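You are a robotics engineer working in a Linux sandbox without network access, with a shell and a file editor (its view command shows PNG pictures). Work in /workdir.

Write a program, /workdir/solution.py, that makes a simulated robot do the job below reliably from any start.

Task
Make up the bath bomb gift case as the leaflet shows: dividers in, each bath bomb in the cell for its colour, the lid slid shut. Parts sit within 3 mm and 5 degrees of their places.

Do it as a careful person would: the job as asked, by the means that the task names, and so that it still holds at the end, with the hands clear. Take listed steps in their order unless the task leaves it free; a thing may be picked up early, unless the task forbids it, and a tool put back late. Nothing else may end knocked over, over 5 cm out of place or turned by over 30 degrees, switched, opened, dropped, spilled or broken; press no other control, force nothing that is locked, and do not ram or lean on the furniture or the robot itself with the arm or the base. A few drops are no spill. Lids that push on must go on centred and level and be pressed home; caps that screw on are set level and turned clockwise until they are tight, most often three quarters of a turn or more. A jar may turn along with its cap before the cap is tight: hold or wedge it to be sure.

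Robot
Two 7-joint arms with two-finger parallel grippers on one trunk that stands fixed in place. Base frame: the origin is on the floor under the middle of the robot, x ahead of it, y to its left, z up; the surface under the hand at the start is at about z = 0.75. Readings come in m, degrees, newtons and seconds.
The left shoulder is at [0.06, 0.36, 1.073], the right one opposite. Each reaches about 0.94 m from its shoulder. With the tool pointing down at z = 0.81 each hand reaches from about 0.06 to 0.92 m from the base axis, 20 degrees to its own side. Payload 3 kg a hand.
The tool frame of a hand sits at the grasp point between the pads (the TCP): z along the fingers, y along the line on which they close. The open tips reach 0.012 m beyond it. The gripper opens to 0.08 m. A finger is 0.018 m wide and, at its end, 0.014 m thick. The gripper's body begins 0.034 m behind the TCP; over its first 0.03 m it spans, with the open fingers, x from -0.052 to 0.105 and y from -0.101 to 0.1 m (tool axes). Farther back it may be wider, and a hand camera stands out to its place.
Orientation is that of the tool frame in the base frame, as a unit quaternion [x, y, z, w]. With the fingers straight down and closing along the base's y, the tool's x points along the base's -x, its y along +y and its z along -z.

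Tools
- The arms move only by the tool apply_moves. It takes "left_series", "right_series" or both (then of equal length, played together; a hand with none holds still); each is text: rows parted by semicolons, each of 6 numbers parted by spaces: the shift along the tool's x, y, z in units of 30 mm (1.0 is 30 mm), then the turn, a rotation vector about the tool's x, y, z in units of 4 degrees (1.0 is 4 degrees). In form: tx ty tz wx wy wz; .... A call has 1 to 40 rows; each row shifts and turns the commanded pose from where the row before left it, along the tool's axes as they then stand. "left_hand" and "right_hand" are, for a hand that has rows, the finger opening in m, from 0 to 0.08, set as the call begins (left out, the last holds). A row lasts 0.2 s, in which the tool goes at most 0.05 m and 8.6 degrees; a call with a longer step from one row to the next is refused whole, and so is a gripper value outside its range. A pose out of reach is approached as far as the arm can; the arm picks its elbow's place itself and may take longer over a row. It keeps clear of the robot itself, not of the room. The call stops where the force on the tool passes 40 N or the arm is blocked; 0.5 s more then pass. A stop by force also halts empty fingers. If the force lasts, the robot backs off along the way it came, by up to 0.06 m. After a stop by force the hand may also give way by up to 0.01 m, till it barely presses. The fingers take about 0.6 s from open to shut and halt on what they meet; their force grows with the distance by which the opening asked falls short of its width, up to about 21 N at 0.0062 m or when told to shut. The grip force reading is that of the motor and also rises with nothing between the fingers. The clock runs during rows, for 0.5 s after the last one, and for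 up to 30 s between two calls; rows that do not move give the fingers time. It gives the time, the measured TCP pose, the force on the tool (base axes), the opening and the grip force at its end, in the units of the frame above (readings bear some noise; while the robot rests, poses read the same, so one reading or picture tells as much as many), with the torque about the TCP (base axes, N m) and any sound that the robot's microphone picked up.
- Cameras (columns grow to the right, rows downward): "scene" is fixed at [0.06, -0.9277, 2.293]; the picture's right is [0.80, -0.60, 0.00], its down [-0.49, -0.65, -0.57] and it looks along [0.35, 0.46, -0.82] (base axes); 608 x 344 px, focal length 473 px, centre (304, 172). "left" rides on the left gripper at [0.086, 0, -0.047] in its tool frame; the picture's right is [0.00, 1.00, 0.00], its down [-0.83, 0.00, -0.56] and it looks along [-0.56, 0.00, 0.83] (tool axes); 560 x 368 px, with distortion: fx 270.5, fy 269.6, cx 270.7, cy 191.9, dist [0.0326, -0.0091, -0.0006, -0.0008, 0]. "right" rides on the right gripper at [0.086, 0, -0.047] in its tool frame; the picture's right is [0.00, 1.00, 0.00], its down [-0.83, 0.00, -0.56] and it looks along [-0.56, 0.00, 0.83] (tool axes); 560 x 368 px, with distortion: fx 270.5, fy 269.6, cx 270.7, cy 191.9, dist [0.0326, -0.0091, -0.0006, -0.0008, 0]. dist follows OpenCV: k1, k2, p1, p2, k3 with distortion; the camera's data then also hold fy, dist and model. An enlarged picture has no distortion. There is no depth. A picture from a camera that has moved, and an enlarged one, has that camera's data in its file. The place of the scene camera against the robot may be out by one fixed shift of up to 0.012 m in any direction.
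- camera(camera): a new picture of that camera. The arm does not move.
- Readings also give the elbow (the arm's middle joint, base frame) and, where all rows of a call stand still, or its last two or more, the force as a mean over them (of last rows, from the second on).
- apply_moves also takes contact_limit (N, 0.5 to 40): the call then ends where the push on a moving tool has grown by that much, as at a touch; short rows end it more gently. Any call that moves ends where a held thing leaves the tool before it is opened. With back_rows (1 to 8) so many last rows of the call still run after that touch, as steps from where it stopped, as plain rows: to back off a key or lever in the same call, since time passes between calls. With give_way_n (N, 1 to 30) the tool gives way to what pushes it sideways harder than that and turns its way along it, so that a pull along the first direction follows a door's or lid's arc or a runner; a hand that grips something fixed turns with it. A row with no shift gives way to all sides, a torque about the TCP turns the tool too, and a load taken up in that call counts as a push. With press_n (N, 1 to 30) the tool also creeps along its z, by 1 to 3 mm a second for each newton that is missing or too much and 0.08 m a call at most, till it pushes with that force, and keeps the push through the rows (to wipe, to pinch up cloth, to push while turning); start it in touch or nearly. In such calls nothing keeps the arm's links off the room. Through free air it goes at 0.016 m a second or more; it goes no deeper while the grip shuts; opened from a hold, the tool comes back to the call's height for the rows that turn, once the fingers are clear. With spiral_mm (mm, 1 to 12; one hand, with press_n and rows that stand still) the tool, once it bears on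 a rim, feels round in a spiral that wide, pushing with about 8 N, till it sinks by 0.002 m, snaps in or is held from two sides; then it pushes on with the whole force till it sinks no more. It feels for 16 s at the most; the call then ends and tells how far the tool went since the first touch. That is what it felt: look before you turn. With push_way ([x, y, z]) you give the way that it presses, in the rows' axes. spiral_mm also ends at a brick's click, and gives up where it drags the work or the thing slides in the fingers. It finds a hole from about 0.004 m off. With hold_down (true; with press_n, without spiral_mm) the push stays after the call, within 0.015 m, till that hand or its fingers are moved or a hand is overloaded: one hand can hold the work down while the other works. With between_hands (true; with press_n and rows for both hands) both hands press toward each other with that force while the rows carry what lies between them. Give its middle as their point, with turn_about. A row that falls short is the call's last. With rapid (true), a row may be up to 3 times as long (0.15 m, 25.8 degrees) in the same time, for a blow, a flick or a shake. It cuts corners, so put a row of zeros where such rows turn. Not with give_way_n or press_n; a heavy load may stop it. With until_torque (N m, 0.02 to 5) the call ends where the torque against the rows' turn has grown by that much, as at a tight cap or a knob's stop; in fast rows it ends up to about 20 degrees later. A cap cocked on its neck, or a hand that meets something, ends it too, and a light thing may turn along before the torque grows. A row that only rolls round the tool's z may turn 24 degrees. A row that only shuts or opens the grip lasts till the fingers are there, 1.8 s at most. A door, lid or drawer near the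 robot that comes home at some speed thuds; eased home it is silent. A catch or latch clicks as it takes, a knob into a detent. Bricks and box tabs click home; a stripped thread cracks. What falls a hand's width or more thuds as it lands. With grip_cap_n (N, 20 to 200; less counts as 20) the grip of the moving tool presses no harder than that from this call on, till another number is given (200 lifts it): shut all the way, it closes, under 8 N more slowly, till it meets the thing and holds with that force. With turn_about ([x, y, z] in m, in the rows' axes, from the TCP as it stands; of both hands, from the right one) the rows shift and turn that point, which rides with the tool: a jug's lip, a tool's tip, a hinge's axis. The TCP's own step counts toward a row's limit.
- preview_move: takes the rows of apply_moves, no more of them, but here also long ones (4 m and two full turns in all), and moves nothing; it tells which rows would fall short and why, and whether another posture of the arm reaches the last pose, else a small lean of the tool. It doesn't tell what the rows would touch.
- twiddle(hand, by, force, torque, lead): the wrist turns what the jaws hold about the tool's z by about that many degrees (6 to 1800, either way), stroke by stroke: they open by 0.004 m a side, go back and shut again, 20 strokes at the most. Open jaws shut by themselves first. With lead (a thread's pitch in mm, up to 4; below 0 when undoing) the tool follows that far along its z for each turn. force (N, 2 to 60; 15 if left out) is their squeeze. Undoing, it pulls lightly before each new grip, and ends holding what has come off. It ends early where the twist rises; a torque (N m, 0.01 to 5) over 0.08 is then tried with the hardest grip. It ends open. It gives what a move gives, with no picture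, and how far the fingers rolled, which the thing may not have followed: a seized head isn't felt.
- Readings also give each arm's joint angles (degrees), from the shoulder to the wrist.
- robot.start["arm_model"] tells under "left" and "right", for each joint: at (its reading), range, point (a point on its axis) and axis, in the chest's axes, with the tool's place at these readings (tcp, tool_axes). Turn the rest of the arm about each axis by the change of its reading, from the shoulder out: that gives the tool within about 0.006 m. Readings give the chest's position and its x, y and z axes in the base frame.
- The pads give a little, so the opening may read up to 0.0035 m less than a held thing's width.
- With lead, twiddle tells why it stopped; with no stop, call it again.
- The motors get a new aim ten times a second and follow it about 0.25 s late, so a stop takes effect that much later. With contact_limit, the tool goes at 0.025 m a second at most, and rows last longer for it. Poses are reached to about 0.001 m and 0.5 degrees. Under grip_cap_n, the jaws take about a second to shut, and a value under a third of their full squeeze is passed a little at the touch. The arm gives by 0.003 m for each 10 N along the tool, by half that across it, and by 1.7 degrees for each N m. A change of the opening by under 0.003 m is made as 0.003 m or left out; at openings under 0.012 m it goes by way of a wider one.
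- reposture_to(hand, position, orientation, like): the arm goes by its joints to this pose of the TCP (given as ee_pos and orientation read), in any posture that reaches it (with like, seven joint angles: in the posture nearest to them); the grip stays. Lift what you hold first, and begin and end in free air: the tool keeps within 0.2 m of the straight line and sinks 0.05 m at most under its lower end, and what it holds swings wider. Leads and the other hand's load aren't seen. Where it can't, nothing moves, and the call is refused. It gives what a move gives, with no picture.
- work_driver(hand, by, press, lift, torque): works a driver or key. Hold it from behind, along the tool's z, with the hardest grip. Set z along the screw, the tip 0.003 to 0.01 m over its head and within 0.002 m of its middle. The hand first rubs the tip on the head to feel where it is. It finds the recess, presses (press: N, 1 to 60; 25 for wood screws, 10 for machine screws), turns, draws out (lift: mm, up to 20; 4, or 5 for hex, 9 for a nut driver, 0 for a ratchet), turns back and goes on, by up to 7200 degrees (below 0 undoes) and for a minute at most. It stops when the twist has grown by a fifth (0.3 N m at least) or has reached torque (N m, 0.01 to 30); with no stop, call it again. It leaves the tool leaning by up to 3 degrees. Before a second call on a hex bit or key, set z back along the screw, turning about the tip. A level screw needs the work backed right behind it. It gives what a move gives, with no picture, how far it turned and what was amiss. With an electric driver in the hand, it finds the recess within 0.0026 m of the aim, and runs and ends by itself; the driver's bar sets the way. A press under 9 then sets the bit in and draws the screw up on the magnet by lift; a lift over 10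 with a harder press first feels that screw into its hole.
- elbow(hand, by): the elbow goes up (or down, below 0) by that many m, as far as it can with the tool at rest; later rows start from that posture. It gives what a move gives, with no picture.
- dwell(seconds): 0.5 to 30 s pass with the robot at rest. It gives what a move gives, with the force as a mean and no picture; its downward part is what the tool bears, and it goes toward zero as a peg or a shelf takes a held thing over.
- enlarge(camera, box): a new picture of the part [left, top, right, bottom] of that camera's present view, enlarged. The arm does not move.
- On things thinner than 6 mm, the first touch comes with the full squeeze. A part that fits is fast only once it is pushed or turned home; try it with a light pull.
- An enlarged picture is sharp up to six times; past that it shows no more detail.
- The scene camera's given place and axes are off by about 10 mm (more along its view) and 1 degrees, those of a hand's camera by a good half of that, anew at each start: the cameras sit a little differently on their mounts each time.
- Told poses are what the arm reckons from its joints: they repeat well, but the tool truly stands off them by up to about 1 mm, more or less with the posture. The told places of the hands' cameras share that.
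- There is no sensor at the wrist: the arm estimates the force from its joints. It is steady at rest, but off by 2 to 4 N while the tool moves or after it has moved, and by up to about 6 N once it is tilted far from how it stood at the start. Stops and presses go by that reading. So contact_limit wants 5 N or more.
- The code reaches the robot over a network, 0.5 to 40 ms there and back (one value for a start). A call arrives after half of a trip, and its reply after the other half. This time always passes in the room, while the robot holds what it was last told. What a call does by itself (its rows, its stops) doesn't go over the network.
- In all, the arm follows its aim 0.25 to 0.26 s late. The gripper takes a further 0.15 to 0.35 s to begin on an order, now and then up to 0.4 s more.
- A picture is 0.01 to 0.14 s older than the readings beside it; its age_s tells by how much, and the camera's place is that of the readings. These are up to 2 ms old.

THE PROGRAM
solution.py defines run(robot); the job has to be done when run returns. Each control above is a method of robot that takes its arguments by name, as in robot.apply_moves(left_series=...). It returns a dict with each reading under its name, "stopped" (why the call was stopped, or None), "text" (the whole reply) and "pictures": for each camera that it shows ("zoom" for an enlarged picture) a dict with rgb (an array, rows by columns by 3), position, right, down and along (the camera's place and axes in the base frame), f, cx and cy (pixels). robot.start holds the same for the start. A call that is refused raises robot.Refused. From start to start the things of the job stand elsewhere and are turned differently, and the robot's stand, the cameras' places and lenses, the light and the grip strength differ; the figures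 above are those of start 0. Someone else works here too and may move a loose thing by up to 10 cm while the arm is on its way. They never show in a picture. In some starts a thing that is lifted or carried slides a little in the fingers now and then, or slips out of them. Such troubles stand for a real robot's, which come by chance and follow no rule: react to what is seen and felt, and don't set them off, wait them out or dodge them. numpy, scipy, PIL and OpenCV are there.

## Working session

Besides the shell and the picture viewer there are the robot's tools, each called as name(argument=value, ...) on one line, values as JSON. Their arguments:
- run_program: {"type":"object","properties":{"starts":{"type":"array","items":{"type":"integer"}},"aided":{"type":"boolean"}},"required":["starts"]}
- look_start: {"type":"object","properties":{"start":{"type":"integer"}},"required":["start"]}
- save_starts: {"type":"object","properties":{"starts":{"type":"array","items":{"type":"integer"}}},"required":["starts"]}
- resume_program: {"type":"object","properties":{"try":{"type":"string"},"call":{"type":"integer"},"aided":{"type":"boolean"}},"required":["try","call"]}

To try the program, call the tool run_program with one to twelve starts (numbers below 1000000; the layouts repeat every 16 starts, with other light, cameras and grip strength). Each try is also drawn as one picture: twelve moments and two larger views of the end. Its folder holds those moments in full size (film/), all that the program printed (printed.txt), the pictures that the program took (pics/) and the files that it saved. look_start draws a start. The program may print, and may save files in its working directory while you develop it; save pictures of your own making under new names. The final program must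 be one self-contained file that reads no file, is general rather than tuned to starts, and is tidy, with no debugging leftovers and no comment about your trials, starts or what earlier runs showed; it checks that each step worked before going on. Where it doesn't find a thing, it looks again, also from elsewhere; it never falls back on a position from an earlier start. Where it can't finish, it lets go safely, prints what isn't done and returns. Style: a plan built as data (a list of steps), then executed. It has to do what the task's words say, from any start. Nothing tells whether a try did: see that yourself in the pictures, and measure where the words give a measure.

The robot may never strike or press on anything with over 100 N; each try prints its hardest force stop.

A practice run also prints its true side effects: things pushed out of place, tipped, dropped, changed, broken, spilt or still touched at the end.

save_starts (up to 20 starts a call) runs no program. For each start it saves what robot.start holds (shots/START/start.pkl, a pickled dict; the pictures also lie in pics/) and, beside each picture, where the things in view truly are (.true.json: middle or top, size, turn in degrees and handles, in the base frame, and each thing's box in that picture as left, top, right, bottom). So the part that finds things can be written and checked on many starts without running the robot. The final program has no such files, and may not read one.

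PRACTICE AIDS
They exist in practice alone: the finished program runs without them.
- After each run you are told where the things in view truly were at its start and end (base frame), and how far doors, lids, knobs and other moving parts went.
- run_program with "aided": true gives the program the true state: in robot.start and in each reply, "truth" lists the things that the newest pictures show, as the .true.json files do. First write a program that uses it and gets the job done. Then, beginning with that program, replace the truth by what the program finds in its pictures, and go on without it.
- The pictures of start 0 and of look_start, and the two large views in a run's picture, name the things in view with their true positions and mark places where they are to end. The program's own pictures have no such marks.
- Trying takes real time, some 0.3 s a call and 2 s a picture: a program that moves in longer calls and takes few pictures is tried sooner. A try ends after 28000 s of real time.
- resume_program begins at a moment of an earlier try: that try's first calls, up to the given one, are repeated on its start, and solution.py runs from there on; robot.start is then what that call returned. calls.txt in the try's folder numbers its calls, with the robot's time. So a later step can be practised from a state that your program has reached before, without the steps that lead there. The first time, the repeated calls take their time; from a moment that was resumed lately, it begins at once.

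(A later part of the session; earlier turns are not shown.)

```bash
cd /workdir; wc -l src/*; cat src/p0_base.py src/p1_vision.py
```

```text
   88 src/dev_tail.py
  178 src/p0_base.py
  238 src/p1_vision.py
  165 src/p2_arm.py
  548 src/p3_job.py
   53 src/p4_plan.py
 1270 total
"""Make up the bath bomb gift case: dividers in, bombs in their cells, lid slid shut.

Lengths are in mm and angles in degrees. A pose is a 4x4 matrix. A thing's own frame has
X away from the robot, Y to the left (toward the open end of the case) and Z up.
"""
import cv2
import numpy as np
from numpy.linalg import inv, norm
from scipy.spatial.transform import Rotation


# ---------------------------------------------------------------- poses

def nudge(x=0.0, y=0.0, z=0.0, rx=0.0, ry=0.0, rz=0.0):
    """The pose with this shift and this rotation vector."""
    pose = np.eye(4)
    pose[:3, :3] = Rotation.from_rotvec([rx, ry, rz], degrees=True).as_matrix()
    pose[:3, 3] = x, y, z
    return pose


def gap(a, b):
    """The shift and rotation vector that lead from pose a to pose b, in a's axes."""
    step = inv(a) @ b
    return np.r_[step[:3, 3], Rotation.from_matrix(step[:3, :3]).as_rotvec(degrees=True)]


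def carry(pose, points):
    return np.asarray(points, float) @ pose[:3, :3].T + pose[:3, 3]


def heading(pose):
    return np.degrees(np.arctan2(-pose[0, 1], pose[1, 1]))


def raised(pose, by):
    return nudge(z=by) @ pose


def down(x, y, z, yaw=0.0):
    """A tool pose with the fingers straight down; at yaw 0 they close along Y."""
    return nudge(x, y, z, rz=yaw) @ nudge(ry=180)


# ---------------------------------------------------------------- the kit

TABLE = 750.0
BOTH = (1, -1)
FLOOR, LINER, LEDGE, RIM = 5.0, 35.0, 53.0, 63.0
SLOT_X, SLOT_Y, SLOT_WIDTH = 28.25, 31.25, 5.2
CELL_X, CELL_Y = 56.5, 62.5
DIVIDER_HEIGHT = 32.0
BOMB_RADIUS = 22.5
HANDLE_Y = 94.5
WOOD = np.array([1.0, 0.83, 0.56])
COLOURS = {"pink": (349, 17, 0.18), "blue": (201, 13, 0.18), "yellow": (56, 14, 0.42)}  # hue, spread, saturation
CELLS = {"pink": ((1, 0), (-1, 1), (0, -1)),  # as the leaflet shows them, in steps along X and Y from the middle
         "blue": ((0, 0), (1, 1), (-1, -1)),
         "yellow": ((0, 1), (-1, 0), (1, -1))}


class Shape:
    """A thing as solid boxes, which hide, and straight edges, which are fitted to pictures.

    An edge is its two ends and the way to its lighter side, if that is known; the tint is the mix of
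    colours in which that side is lighter. The outline, made of level edges, serves to search by.
    """

    def __init__(self, boxes, outline, details, tint):
        self.boxes = np.sort(np.array(boxes, float), axis=1)
        self.outline = np.array(outline, float)
        self.tint = np.array(tint, np.float32)
        samples = []
        for a, b, lit in np.array(outline + details, float):
            count = max(2, int(norm(b - a) / 3.5))
            samples += [(a + (b - a) * (k + 0.5) / count, (b - a) / count, lit) for k in range(count)]
        self.points, self.along, self.lit = np.array(samples).transpose(1, 0, 2)


def along_x(x0, x1, y, z, lit=0):
    return (x0, y, z), (x1, y, z), (0, lit, 0)


def along_y(x, y0, y1, z, lit=0):
    return (x, y0, z), (x, y1, z), (lit, 0, 0)


def upright(x, y, z0, z1, lit=(0, 0, 0)):
    return (x, y, z0), (x, y, z1), lit


def case_shape(dividers):
    """The case with none, some or all four of its dividers in."""
    boxes = [((-94, -103, 0), (94, -99, RIM))]
    outline = [along_x(-92, 92, -103, RIM, 1), along_x(-84, 84, -99, RIM, -1),
               along_x(-85, 85, 103, LEDGE, -1), along_x(-84, 84, 95, LEDGE, 1)]
    details = [along_x(-84, 84, -95, LEDGE, -1)]
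    for s in BOTH:
        boxes += [((s * 86, -103, 0), (s * 94, 103, LEDGE)), ((s * 90, -103, 0), (s * 94, 103, RIM)),
                  ((s * 86, -103, 58.3), (s * 94, 85, RIM)), ((-94, s * 95, 0), (94, s * 103, LEDGE)),
                  ((s * 83, -95, 0), (s * 86, 95, LINER - 2)), ((-86, s * 92, 0), (86, s * 95, LINER - 2))]
        outline += [along_y(s * 94, -101, 101, RIM, -s), along_y(s * 86, -97, 83, RIM, s)]
        details += [along_y(s * 90, 87, 101, RIM, s)]
        details += [upright(s * 94, t * 103, 3, LEDGE) for t in BOTH]
        if not dividers:
            for a, b in ((-80, -34), (-22, 22), (34, 80)):
                details += [along_x(a, b, s * 92, LINER - 0.3, s), along_y(s * 83, a * 1.1, b * 1.1, LINER - 0.3, s)]
            for t in BOTH:
                for u in BOTH:
                    details += [upright(s * 83, t * SLOT_Y + u * SLOT_WIDTH / 2, 8, LINER - 2, (0, u, 0)),
                                upright(t * SLOT_X + u * SLOT_WIDTH / 2, s * 92, 8, LINER - 2, (u, 0, 0))]
        if dividers == 4:
            top = FLOOR + DIVIDER_HEIGHT
            boxes += [((s * SLOT_X - 2, -95, 0), (s * SLOT_X + 2, 95, top)),
                      ((-86, s * SLOT_Y - 2, 0), (86, s * SLOT_Y + 2, top))]
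            for a, b in ((-80, -34), (-22, 22), (34, 80)):
                outline += [along_y(s * SLOT_X + t * 2, a * 1.1, b * 1.1, top, -t) for t in BOTH]
                outline += [along_x(a, b, s * SLOT_Y + t * 2, top, -t) for t in BOTH]
    return Shape(boxes, outline, details, PALE)


def divider_shape(half, notches_up):
    """A divider that stands along Y, with its origin in the middle of its top."""
    notch, low, high = (SLOT_Y, -15, -2) if notches_up else (SLOT_X, -30, -17)
    runs = ((2 - half, -36), (-26.5, 26.5), (36, half - 2)) if notches_up else ((2 - half, half - 2),)
    outline = [along_y(s * 2, a, b, 0, -s) for s in BOTH for a, b in runs]
    details = []
    for s in BOTH:
        details += [along_x(-1.6, 1.6, s * y, z) for y, z in ((half - 1.2, 0), (half, -1.2), (half, 1.2 - DIVIDER_HEIGHT))]
        details += [along_y(s * 2, a, b, -DIVIDER_HEIGHT, -s) for a, b in ((-54, -34), (-22, 22), (34, 54))]
        for t in BOTH:
            details += [upright(s * 2, t * half, top - 7, top, (0, -t, 0)) for top in (-2, -9, -16, -23)]
            details += [upright(s * 2, t * notch + u * SLOT_WIDTH / 2, low, high, (0, u, 0)) for u in BOTH]
    shape = Shape([((-2, -half, -DIVIDER_HEIGHT), (2, half, 0))], outline, details, WARM)
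    shape.half = half
    shape.hold = down(0, half - 73, -14, -90)  # off the middle, so that the camera sees the near end
    return shape


def bomb_shape(eye, in_cell=False):
    """The contour of a bomb about its middle, as seen from the eye.

    In a cell it is seen from above, where its belt adds to it, and it is lighter than its ground.
    """
    radius = BOMB_RADIUS + 0.4 * in_cell
    near = radius ** 2 / norm(eye)
    facing = Rotation.align_vectors([eye], [(0, 0, 1)])[0]
    ring = facing.apply([carry(nudge(rz=angle), (np.sqrt(radius ** 2 - near ** 2), 0, near))
                         for angle in range(0, 360, 12)])
    edges = [(a, b, -(a + b) / 2 / radius * in_cell) for a, b in zip(ring, np.roll(ring, 1, axis=0))]
    return Shape([((-1, -1, -1), (1, 1, 1))], [], edges, (0.33, 0.33, 0.33))


def lid_shape():
    """The handle and the gold frame of the clear lid, about the middle of its underside."""
    outline = [along_x(-82, 82, HANDLE_Y + s * 6, 20, -s) for s in BOTH]
    outline += [along_y(s * 84, HANDLE_Y - 5, HANDLE_Y + 5, 20, -s) for s in BOTH]
    outline += [along_y(s * 80 + t * 0.9, -93, 84, 4, -t) for s in BOTH for t in BOTH]
    outline += [along_x(-76, 76, -97.1 + t * 0.9, 4, -t) for t in BOTH]
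    details = [upright(s * 84, HANDLE_Y + t * 6, 6, 18) for s in BOTH for t in BOTH]
    return Shape([((-84, HANDLE_Y - 6, 4), (84, HANDLE_Y + 6, 20))], outline, details, WARM)


def tray_shape():
    """The rim of the dark tray that holds the dividers and the lid."""
    outline = [along_y(s * 160.5, -112, 112, 18, s) for s in BOTH] + [along_x(-147, 147, s * 125, 18, s) for s in BOTH]
    return Shape([((-160, -125, 0), (160, 125, 4))], outline, [], REDDISH)


PALE, WARM, REDDISH = (0.1, 0.4, 0.5), (1, 0, -0.3), (1, 0, -0.8)
CASES = [case_shape(dividers) for dividers in range(5)]
LONG, SHORT = divider_shape(94.3, True), divider_shape(85.3, False)
LID, TRAY = lid_shape(), tray_shape()
LID_ON_TRAY = nudge(-60, 1.5, 22)
BOMB_BOX = np.array([((-21, -21, -21), (21, 21, 21))])
HAND_BOXES = np.array([((-32, -101, -200), (32, 101, -34)), ((0, -35, -200), (105, 35, -34)),
                       ((-12, -25, -40), (12, 25, 12))])


# ---------------------------------------------------------------- seeing

LEVEL = (30, 30, 1.0, 0.1, 0.1, 10)
FLAT = (30, 30, 0.05, 0.05, 0.05, 10)
FREE = (30, 30, 30, 3, 3, 10)


def hides(boxes, eye, points):
    """Which of the points lie behind one of the boxes, seen from the eye."""
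    ray = (points - eye)[:, None] + 1e-9
    a, b = (boxes[:, 0] + 0.25 - eye) / ray, (boxes[:, 1] - 0.25 - eye) / ray
    enter, leave = np.minimum(a, b).max(2), np.maximum(a, b).min(2)
    return ((enter < leave) & (enter < 1) & (leave > 0)).any(1)


def sample(image, pixels):
    flat = pixels.reshape(len(pixels), -1, 2).astype(np.float32)
    values = cv2.remap(image, flat, None, cv2.INTER_CUBIC, borderMode=cv2.BORDER_REPLICATE)
    return values.reshape(pixels.shape[:-1] + image.shape[2:])


def camera_pose(picture):
    pose = nudge(*1000 * np.asarray(picture["position"]))
    pose[:3, :3] = Rotation.from_matrix(np.c_[picture["right"], picture["down"], picture["along"]]).as_matrix()
    return pose


class View:
    """An undistorted picture from a hand's camera. arm.eye corrects the told place of the camera."""

    def __init__(self, picture, arm):
        self.arm = arm
        self.rgb = picture["rgb"]
        self.focal = picture["f"]
        self.centre = np.array([picture["cx"], picture["cy"]]) - 0.5
        self.size = np.array(self.rgb.shape[1::-1])
        self.told = camera_pose(picture)
        self.tool = self.told @ inv(arm.mount)
        self.tone = np.log(self.rgb.astype(np.float32) + 15)
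        inner = arm.opening / 2
        fingers = [((-x, s * (inner - 2), -60), (x, s * (inner + width), z))
                   for s in BOTH for x, width, z in ((12, 20, 14), (16, 55, -6))]
        self.blockers = [(self.tool, np.sort(np.array(fingers), axis=1))]

    @property
    def camera(self):
        return self.told @ self.arm.eye

    def project(self, points, camera=None):
        """The pixels of these points, and the pixels per mm there."""
        local = carry(inv(self.camera if camera is None else camera), points)
        scale = self.focal / np.maximum(local[..., 2], 1.0)
        return local[..., :2] * scale[..., None] + self.centre, scale

    def shows(self, points, margin=3.0):
        pixels, _ = self.project(points)
        seen = ((pixels > margin) & (pixels < self.size - 1 - margin)).all(1)
        for pose, boxes in self.blockers:
            back = inv(pose)
            seen &= ~hides(boxes, carry(back, self.camera[:3, 3]), carry(back, points))
        return seen

    def edges(self, shape, pose, radius):
        """For the shape's points in view: their numbers, the edge found near each, its normal, the pixels
        per mm, and how far that edge is to be trusted (0 to 1)."""
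        points = carry(pose, shape.points)
        pixels, scale = self.project(points)
        tangent = self.project(carry(pose, shape.points + shape.along))[0] - pixels
        lit = self.project(carry(pose, shape.points + shape.lit))[0] - pixels
        seen = self.shows(points) & (norm(tangent, axis=1) > 0.25 * scale * norm(shape.along, axis=1))
        seen &= ~hides(shape.boxes, carry(inv(pose), self.camera[:3, 3]), shape.points)
        which = np.flatnonzero(seen)
        pixels, scale, tangent, lit = pixels[which], scale[which], tangent[which], lit[which]
        normal = np.c_[-tangent[:, 1], tangent[:, 0]] / norm(tangent, axis=1)[:, None]
        if not len(which):
            return which, pixels, normal, scale, np.zeros(0)
        blur = max(0.8, 0.2 * np.median(scale))
        image = cv2.GaussianBlur(self.tone, (0, 0), blur)
        step = np.maximum(radius * scale, 2.0) / 12
        across = np.arange(-13, 14)[:, None, None] * (step[:, None] * normal)[:, None, None]
        taps = pixels[:, None, None] + across + np.linspace(-0.5, 0.5, 7)[:, None] * tangent[:, None, None]
        half = 0.6 * normal[:, None, None]
        rise = (sample(image, taps + half) - sample(image, taps - half)).mean(2)
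        slope = norm(rise, axis=2)
        grain = np.percentile(norm(image[::4, 1::4] - image[::4, :-1:4], axis=2), 30)
        trust = slope ** 2 / (slope ** 2 + (2 * grain + 0.015 / blur) ** 2)
        trust *= np.where((rise @ shape.tint) * (lit * normal).sum(1)[:, None] < 0, 0.4, 1.0)
        trust = trust[:, 1:-1] * (slope[:, 1:-1] >= slope[:, :-2]) * (slope[:, 1:-1] > slope[:, 2:])
        best, row = (trust * np.exp(-0.5 * (np.arange(-12, 13) / 12) ** 2)).argmax(1), np.arange(len(which))
        a, b, c = slope[row, best], slope[row, best + 1], slope[row, best + 2]
        shift = (best - 12 + np.clip(0.5 * (a - c) / (a - 2 * b + c - 1e-9), -1, 1)) * step
        return which, pixels + shift[:, None] * normal, normal, scale, trust[row, best]


def solve(misses, x, play, tolerance, trust=1.0):
    """Robust least squares from x on; play is how far each number may stray from zero."""
    play = np.maximum(np.asarray(play, float), 1e-4)
    slopes = np.array([(misses(x + 0.01 * unit) - misses(x)) / 0.01 for unit in np.eye(len(x))])
    for _ in range(5):
        miss = misses(x)
        weighted = slopes * trust / (1 + (miss / tolerance) ** 2)
        x = x - np.linalg.solve(weighted @ slopes.T + np.diag(play ** -2), weighted @ miss + x / play ** 2)
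    return x


def refine(views, shape, pose, play=LEVEL, radii=(2.5, 1.5, 1.0), eye_play=()):
    """Fit the shape's edges to the views. Gives the pose and the share of its edges that is borne out.

    With eye_play the place of the camera on its mount is fitted too.
    """
    arm = views[0].arm
    first_eye, x = arm.eye, np.zeros(6 + len(eye_play))
    for radius in radii:
        found = [view.edges(shape, pose @ nudge(*x[:6]), radius) for view in views]
        scales, trust = (np.concatenate([each[k] for each in found]) for k in (3, 4))
        if trust.sum() < 3:
            return pose, 0.0

        def misses(x):
            points, eye = carry(pose @ nudge(*x[:6]), shape.points), first_eye @ nudge(*x[6:])
            return np.concatenate([((view.project(points[which], view.told @ eye)[0] - hit) * normal).sum(1) / scale
                                   for view, (which, hit, normal, scale, _) in zip(views, found)])

        x = solve(misses, x, play + eye_play, radius / 4, trust)
        arm.eye = first_eye @ nudge(*x[6:])
    return pose @ nudge(*x[:6]), np.mean(trust * (abs(misses(x)) < np.maximum(0.6, 0.8 / scales)))


def search(view, shape, guess, reach, turn, rises, count):
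    """The level poses near the guess at which the shape's outline best lies on the picture's edges."""
    cell = 1.0 if reach < 25 else 1.5
    span = int(reach / cell)
    rim = np.ceil(abs(shape.outline[:, :2, :2]).max((0, 1)) / cell).astype(int) + 10
    size = 2 * (span + rim) + 1
    lens = np.c_[np.eye(3)[:, :2] * view.focal, np.r_[view.centre, 1], np.zeros(3)] @ inv(view.camera)
    scale = view.project(guess[:3, 3])[1]
    image = cv2.GaussianBlur(view.tone @ shape.tint, (0, 0), max(0.5, 0.4 * scale * cell))
    peaks = []
    for rise in rises:
        for yaw in np.linspace(-turn, turn, 2 * int(np.ceil(turn)) + 1):
            base = nudge(*guess[:2, 3], guess[2, 3] + rise, rz=heading(guess) + yaw)
            score = np.zeros((2 * span + 1, 2 * span + 1), np.float32)
            for z in np.unique(shape.outline[:, 0, 2]):
                grid = np.array([[cell, 0, -cell * (size[0] // 2)], [0, cell, -cell * (size[1] // 2)],
                                 [0, 0, z], [0, 0, 1]])
                flat = cv2.warpPerspective(image, lens @ base @ grid, tuple(size), borderMode=cv2.BORDER_REPLICATE,
                                           flags=cv2.INTER_LINEAR | cv2.WARP_INVERSE_MAP)
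                slopes = (cv2.blur(cv2.Sobel(flat, cv2.CV_32F, 0, 1, ksize=1), (7, 1)),
                          cv2.blur(cv2.Sobel(flat, cv2.CV_32F, 1, 0, ksize=1), (1, 7)))
                slopes = [slope / (abs(slope) + 0.2) for slope in slopes]
                for a, b, lit in shape.outline[shape.outline[:, 0, 2] == z]:
                    axis = int(a[0] == b[0])
                    length = int((b[axis] - a[axis]) / cell) | 1
                    col, row = np.round((a + b)[:2] / 2 / cell).astype(int) + rim
                    summed = cv2.blur(slopes[axis], (1, length) if axis else (length, 1))
                    score += lit.sum() * length * summed[row:row + 2 * span + 1, col:col + 2 * span + 1]
            for _ in range(count):
                _, top, _, (col, row) = cv2.minMaxLoc(score)
                peaks.append((top, base @ nudge((col - span) * cell, (row - span) * cell)))
                cv2.circle(score, (col, row), 3, -1e6, -1)
    best = []
    for _, pose in sorted(peaks, key=lambda peak: -peak[0]):
        if len(best) < count and all(norm(other[:3, 3] - pose[:3, 3]) > 2.9 for other in best):
            best.append(pose)
    return best


def locate(view, shape, guess, reach, turn, play=LEVEL, rises=(0,), count=4):
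    """Search, then fit. Gives the best pose and its share of edges borne out."""
    fits = [refine([view], shape, pose, play) for pose in search(view, shape, guess, reach, turn, rises, count)]
    return max(fits, key=lambda fit: fit[1])


def sweep(view, shape, poses, play, count=4):
    """Fit the shape from those of many poses at which it best lies on the picture's edges."""
    poses = np.array(poses)
    middle = poses[len(poses) // 2]
    facing = ~hides(shape.boxes, carry(inv(middle), view.camera[:3, 3]), shape.points)
    points, ends = (np.concatenate([carry(pose, part[facing]) for pose in poses])
                    for part in (shape.points, shape.points + shape.along))
    pixels, scale = view.project(points)
    tangent = view.project(ends)[0] - pixels
    reach = max(1.0, 0.5 * np.median(scale))
    across = reach * np.c_[-tangent[:, 1], tangent[:, 0]] / norm(tangent, axis=1)[:, None]
    image = cv2.GaussianBlur(view.tone, (0, 0), reach)
    a, b = (sample(image, (pixels + s * across).reshape(len(poses), -1, 2)) for s in BOTH)
    slope, seen = norm(a - b, axis=2), view.shows(points).reshape(len(poses), -1)
    score = (seen * slope / (slope + 0.1)).sum(1) / (seen.sum(1) + 10)
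    fits = []
    points = points.reshape(len(poses), -1, 3)
    for _ in range(count):
        best = score.argmax()
        fits.append(refine([view], shape, poses[best], play, (1.5, 1.0, 1.0)))
        score[norm(points - points[best], axis=2).max(1) < 2.5] = 0
    return max(fits, key=lambda fit: fit[1])


def fit_bomb(view, guesses, play=(10, 10, 5), radii=(3, 2, 1.5, 1), in_cell=False):
    """The middle of a bomb, as best fitted from one of these guesses, and the share of its contour borne out."""
    fits = [refine([view], bomb_shape(view.camera[:3, 3] - guess, in_cell), nudge(*guess), play + (0, 0, 0), radii)
            for guess in guesses]
    pose, support = max(fits, key=lambda fit: fit[1])
    return pose[:3, 3], support


def bombs_in(view, height=TABLE + 27):
    """The colour and middle of each bomb in the picture that lies at about this height."""
    rays = np.dstack(np.meshgrid(*map(np.arange, view.size))) - view.centre
    rays = np.dstack([rays / view.focal, np.ones(rays.shape[:2])]) @ view.camera[:3, :3].T
    depth = (height - view.camera[2, 3]) / np.minimum(rays[..., 2], -0.1)
    balanced = (view.rgb * view.arm.balance / 255).astype(np.float32)
    scale = view.focal / np.median(depth)
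    soft = cv2.GaussianBlur(balanced, (0, 0), 1.3 * scale)
    speck = np.ones((int(7 * scale) | 1,) * 2, np.uint8)
    hue, saturation, value = cv2.split(cv2.cvtColor(soft, cv2.COLOR_RGB2HSV))
    bombs = []
    for colour, (middle, spread, least) in COLOURS.items():
        mask = (abs((hue - middle + 180) % 360 - 180) < spread) & (saturation > least) & (value > 0.1)
        mask = cv2.morphologyEx(mask.astype(np.uint8), cv2.MORPH_CLOSE, speck)
        inside = cv2.distanceTransform(mask, cv2.DIST_L2, 5) * depth / view.focal
        while inside.max() > 0.55 * BOMB_RADIUS:
            col, row = cv2.minMaxLoc(inside)[3]
            cv2.circle(inside, (col, row), int(1.2 * BOMB_RADIUS * view.focal / depth[row, col]), 0, -1)
            guess = view.camera[:3, 3] + rays[row, col] * depth[row, col]
            centre, support = fit_bomb(view, [guess], radii=(5, 3, 2, 1.5))
            ring = bomb_shape(view.camera[:3, 3] - centre).points
            within, around = (sample(mask, view.project(centre + k * ring)[0]).mean() for k in (0.75, 1.25))
            if support + within - around > 1.1 and all(norm(centre - other) > 30 for _, other in bombs):
                bombs.append((colour, centre))
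    return bombs


def balance(view, case):
    """Gains that give the floor of the empty case its true colour."""
    floor = carry(case, [(x, y, FLOOR) for x in range(-40, 41, 8) for y in range(-48, 49, 8)])
    gains = WOOD / np.median(sample(view.rgb, view.project(floor)[0]), axis=0)
    return gains / gains[1]
```

```bash
cd /workdir; cat src/p2_arm.py src/p4_plan.py src/dev_tail.py dev/build.sh dev/x2.py
```

```text
# ---------------------------------------------------------------- moving

TRAVEL = TABLE + 110
CARRY = 140
LOOSE = 99


class Stuck(Exception):
    """A step that could not be done."""


class Arm:
    def __init__(self, robot, side, readings):
        self.robot, self.side, self.readings = robot, side, readings
        self.eye, self.balance = np.eye(4), np.ones(3)
        self.calibrated, self.gripped, self.taken_at = False, None, None
        start = robot.start
        joint = np.array(start["arm_model"][side]["point"][1]) @ np.array(start["chest axes"])
        self.shoulder = 1000 * (joint + start["chest position"])
        self.lens = start["pictures"][side]
        self.mount = inv(self.pose) @ camera_pose(self.lens)
        self.rest_pose = down(450, np.sign(self.shoulder[1]) * 430, TABLE + 330)

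    @property
    def pose(self):
        pose = nudge(*1000 * np.array(self.readings[self.side + "_ee_pos"]))
        pose[:3, :3] = Rotation.from_quat(self.readings[self.side + "_orientation"]).as_matrix()
        return pose

    @property
    def opening(self):
        return 1000 * self.readings[self.side + "_opening"]

    def reaches(self, pose):
        """Whether the wrist stays near enough to the shoulder."""
        flange = carry(pose, (0, 0, -207)) - self.shoulder
        along = flange @ pose[:3, 2]
        return np.hypot(norm(flange - along * pose[:3, 2]) - 88, along) < 708

    def leaning(self, pose, limit, about):
        """The pose, leant outward about a point as little as reach needs, and by limit at the most."""
        x, y = (about - self.shoulder)[:2] / norm((about - self.shoulder)[:2])
        for angle in range(limit + 1):
            leant = nudge(*about, angle * y, -angle * x) @ nudge(*-about) @ pose
            if self.reaches(leant):
                break
        return leant

    def send(self, steps, opening=None, **options):
        """Play steps (shift and turn in tool axes). True if they ran to their end."""
        if opening is not None:
            options[self.side + "_hand"] = opening / 1000
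        rows = [" ".join("%.5f" % value for value in np.divide(step, (30, 30, 30, 4, 4, 4))) for step in steps]
        for first in range(0, len(rows), 40):
            reply = self.robot.apply_moves(**{self.side + "_series": ";".join(rows[first:first + 40])}, **options)
            self.readings.update(reply)
            log_move(self, steps, opening, options, reply)  #DEV
            if reply["stopped"]:
                return False
        return True

    def steps(self, poses, pace=35.0):
        """Steps of at most pace mm that lead from the present pose straight through these."""
        steps, at = [], self.pose
        for goal in poses:
            whole = gap(at, goal)
            count = int(max(norm(whole[:3]) / pace, norm(whole[3:]) / min(7.0, pace / 4))) + 1
            for k in range(count):
                back = nudge(0, 0, 0, *(-k / count * whole[3:]))
                steps.append(np.r_[carry(back, whole[:3] / count), whole[3:] / count])
            at = goal
        return steps

    def move(self, *poses, opening=None, pace=35.0, **options):
        return self.send(self.steps(poses, pace) + [np.zeros(6)], opening, **options)

    def travel(self, goal, opening=None, pace=35.0):
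        """Go to the goal over the top of everything on the table."""
        here = self.pose
        poses = [raised(pose, TRAVEL - pose[2, 3]) for pose in (here, goal) if pose[2, 3] < TRAVEL - 5]
        if not self.move(*poses, goal, opening=opening, pace=pace) or norm(gap(self.pose, goal)[:3]) > 15:
            raise Stuck("the %s arm did not get where it was sent" % self.side)

    def align(self, goal, tolerance):
        """Bring the tool to a pose close by, to within a tolerance along and about each of its axes.

        The motors round off very short steps, so the tool swings out and comes back, each time by
        another length, until it lands well.
        """
        for length in (3.0, 4.1, 2.6, 3.6, 4.6, 2.8, 3.3, 4.3, 2.4, 3.8, 3.1, 4.8):
            miss = gap(self.view().tool, goal)
            note("      align", miss.round(2))  #DEV
            axes = abs(miss) > tolerance
            if not axes.any():
                return
            swing = axes * length * (1, 1, 1, 0.45, 0.45, 0.45)
            step = axes * miss * np.where(abs(miss) > (0.8, 0.8, 0.8, 0.4, 0.4, 0.4), 0.9, 0.5)
            self.send([gap(np.eye(4), nudge(*step) @ inv(nudge(*swing))), np.zeros(6), swing] + [np.zeros(6)] * 2)

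    def advance(self, depth, pace=5.0, **options):
        """Go along the fingers only."""
        count = int(abs(depth) / pace) + 1
        return self.send([(0, 0, depth / count, 0, 0, 0)] * count + [np.zeros(6)], **options)

    def touch_down(self, goal):
        if not self.move(goal, contact_limit=15):
            raise Stuck("the %s hand met something on its way down" % self.side)

    def take(self, what, least, most):
        """Shut the fingers on something that is between least and most wide."""
        self.send([np.zeros(6)] * 5, 0)
        self.gripped, self.taken_at = self.opening, self.pose
        if not least < self.opening < most:
            self.release()
            raise Stuck(what + " was missed")

    def lift(self, height):
        if not self.advance(self.pose[2, 3] - TABLE - height, pace=12):
            raise Stuck("the load did not come up")

    def check_load(self):
        """The pads sink in further once less of the load lies between them."""
        if self.opening < self.gripped - 0.15:
            raise Stuck("the load slid in the fingers")

    def release(self, wider=7.5, back=40):
        self.send([np.zeros(6)] * 4, min(self.gripped + wider, 80))
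        self.taken_at = None
        self.advance(-back, pace=15)

    def put_back(self):
        """Set down what the hand holds where it was taken, and let go."""
        if self.taken_at is None:
            return
        if self.opening > 1.5 and norm(gap(self.pose, self.taken_at)[:3]) > 5:
            above = self.taken_at @ nudge(z=-60)
            self.move(raised(self.pose, TABLE + CARRY - self.pose[2, 3]), pace=10)
            self.move(raised(above, TABLE + CARRY - above[2, 3]), above, pace=25)
            self.align(above, (1, 0.25, LOOSE, 0.3, 0.5, 0.12))
            self.advance(gap(self.pose, self.taken_at)[2], contact_limit=12)
        self.release()

    def view(self, points=None):
        """An enlarged picture that takes in these points, or else the camera's whole view."""
        size = np.array(self.lens["rgb"].shape[1::-1])
        low, high = np.zeros(2), size
        if points is not None:
            local = carry(inv(self.pose @ self.mount @ self.eye), points)
            pixels = self.lens["f"] * local[:, :2] / np.maximum(local[:, 2:], 1) + (self.lens["cx"], self.lens["cy"])
            low = np.clip(pixels.min(0) - 8, 0, size - 40)
            high = np.clip(pixels.max(0) + 8, low + 40, size)
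        reply = self.robot.enlarge(camera=self.side, box=[int(value) for value in (*low, *high)])
        return View(reply["pictures"]["zoom"], self)

    def look(self, target, distance, yaw, pitch, opening=None):
        """Aim the camera at the target from this far, pitch being its angle from straight down."""
        target = np.asarray(target, float)
        camera = nudge(*target, rz=yaw) @ nudge(ry=180 - pitch) @ nudge(z=-distance, rz=90)
        self.travel(self.leaning(camera @ inv(self.mount), 40, target), opening)

    def park(self):
        if norm(gap(self.pose, self.rest_pose)[:3]) > 10:
            self.travel(self.rest_pose)



# ---------------------------------------------------------------- the plan

TRIES = 5
PLAN = [
    ("find the case", Job.find_case, ()),
    ("calibrate the left camera", Job.calibrate, ("left", ((25, 48, 0), (0, 35, 90), (-30, 15, 0), (-75, 35, -70)))),
    ("bring the case within reach", Job.bring_case, ()),
    ("calibrate the right camera", Job.calibrate, ("right", ((-15, 48, 0), (0, 35, -90), (30, 15, 0), (65, 35, 60)))),
    ("find the tray", Job.find_tray, ()),
    ("fit the far long divider", Job.fit_divider, (LONG, 56, SLOT_X, 0, 0)),
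    ("fit the near long divider", Job.fit_divider, (LONG, 84, -SLOT_X, 0, 0)),
    ("fit the right short divider", Job.fit_divider, (SHORT, 112, 0, -SLOT_Y, 90)),
    ("fit the left short divider", Job.fit_divider, (SHORT, 140, 0, SLOT_Y, 90)),
    *[("put a %s bomb in cell %s" % (colour, cell), Job.place_bomb, (colour, cell))
      for colour, cells in CELLS.items() for cell in cells],
    ("check all the cells", Job.centre_bombs, ()),
    ("slide the lid shut", Job.shut_lid, ()),
    ("push the tray back", Job.push_tray_back, ()),
]
LEAVING = [
    ("let go", Job.let_go, ()),
    ("take the hands clear", Job.stand_clear, ()),
]


def carry_out(job, name, step, arguments):
    """Do one step; after a mishap let go, look again and have another try. True if it got done."""
    for attempt in range(TRIES):
        note("=====", name)  #DEV
        try:
            if attempt:
                job.let_go()
                job.look_again()
            step(job, *arguments)
            return True
        except (Stuck, job.refused) as why:
            print("%s: %s" % (name, why))
            note("STUCK", why)  #DEV
    return False


def run(robot):
    job = Job(robot)
    _ARMS.extend((job.left, job.right))  #DEV
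    for number, step in enumerate(PLAN):
        if not carry_out(job, *step):
            print("Not done:", "; ".join(name for name, _, _ in PLAN[number:]))
            break
    for name, step, arguments in LEAVING:
        carry_out(job, name, step, arguments)
    finish(job)  #DEV


# development only
import pickle
_L = open("log.txt", "w", buffering=1)
_N = [0]
np.set_printoptions(suppress=True, linewidth=200)


def note(*a):
    print(*a, file=_L)


def log(text, pose=None, support=None, views=(), shape=None):
    tag = ""
    for view in views:
        _N[0] += 1
        tag += " #%03d" % _N[0]
        im = view.rgb[..., ::-1].copy()
        if isinstance(shape, Shape):
            w, hit, n, sc, ok = view.edges(shape, pose, 1.0)
            u = view.project(carry(pose, shape.points[w]))[0]
            good = (ok > 0.5) & (norm(u - hit, axis=1) < np.maximum(0.6 * sc, 0.8))
            for p, g in zip(np.round(u).astype(int), good):
                im[p[1]:p[1] + 2, p[0]:p[0] + 2] = (0, 255, 0) if g else (255, 0, 255)
        elif shape is not None:
            for c in shape:
                for p in np.round(view.project(c + bomb_shape(view.camera[:3, 3] - c).points)[0]).astype(int):
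                    if p.min() >= 0: im[p[1]:p[1] + 2, p[0]:p[0] + 2] = (0, 255, 0)
        im = im[::-1, ::-1].copy()
        cv2.putText(im, text[:40], (4, 360), 0, 0.45, (0, 255, 255), 1)
        cv2.imwrite("o%03d.jpg" % _N[0], im)
        d = dict(view.__dict__); d.pop("tone"); arm = d.pop("arm")
        pickle.dump(dict(view=d, eye=arm.eye, balance=arm.balance, pose=pose, text=text), open("o%03d.pkl" % _N[0], "wb"))
    where = "" if pose is None else "%s yaw %.2f" % (pose[:3, 3].round(2), heading(pose))
    note(text, where, "" if support is None else "sup %.2f" % support, tag)


def log_move(arm, steps, opening, options, reply):
    s = arm.side
    note("   mv %s t=%.1f n=%d" % (s[0], reply["t"], len(steps)), arm.pose[:3, 3].round(1), "yaw %.1f" % heading(arm.pose), "F", reply[s + "_wrist_force"],
         "open %.1f" % arm.opening, reply[s + "_grasp_force"], ("STOP " + reply["stopped"][:90]) if reply["stopped"] else "",
         [l[:150] for l in reply["text"].split("\n") if "sound" in l.lower() or "hear" in l.lower() or "short" in l.lower()] or "")


_enl = Arm.view
_seen = {}


def _view(self, points=None):
    class Spy:
        def enlarge(_, **k):
            _.r = robot.enlarge(**k)
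            return _.r
    robot, self.robot = self.robot, Spy()
    v = _enl(self, points)
    r, self.robot = self.robot.r, robot
    v.truth = r.get("truth")
    v.held_truth = None
    for arm in _ARMS:
        if arm.readings[arm.side + "_grasp_force"] > 10:
            for t in v.truth or ():
                c = carry(inv(arm.pose), np.array(t["centre"]) * 1e3)
                if norm(c) < (110 if "lid" in t["name"] else 45) and "tray" not in t["name"] and "case" not in t["name"]:
                    txt = (t["name"], c.round(0).tolist(), t["tilt"])
                    if abs(c[1]) > 20 and "divider" in t["name"]: continue
                    last = _seen.get("last")
                    if last is None or last[0] != txt[0] or norm(np.subtract(last[1], txt[1])) > 2.2 or abs(last[2] - txt[2]) > 1:
                        note("      TRUTH in hand", *txt)
                        _seen["last"] = txt
                    v.held_truth = (c, t["tilt"])
    return v


Arm.view = _view
_ARMS = []


def finish(job):
    pickle.dump(dict(eyes=(job.left.eye, job.right.eye), bal=(job.left.balance, job.right.balance)), open("cal.pkl", "wb"))
    r = job.left.robot.camera(camera="scene")
    if r.get("truth"):
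        T = r["truth"]
        c = [t for t in T if "case" in t["name"]][0]
        C = nudge(c["centre"][0] * 1e3, c["centre"][1] * 1e3, TABLE, rz=c["yaw"] + 90)
        for t in T:
            note("END", t["name"], carry(inv(C), np.array(t["centre"]) * 1e3).round(1), t["yaw"], t["tilt"])
    note("end")
#!/bin/bash
# build.sh dev|final [extra files]
cd /workdir
if [ "$1" = final ]; then cat src/p[0-9]_*.py | grep -v '#DEV' > solution.py
else shift; cat src/p[0-9]_*.py src/dev_tail.py "$@" > solution.py; fi
python3 -c "import ast;ast.parse(open('solution.py').read())" && wc -l solution.py
PLAN = PLAN[:9]
```

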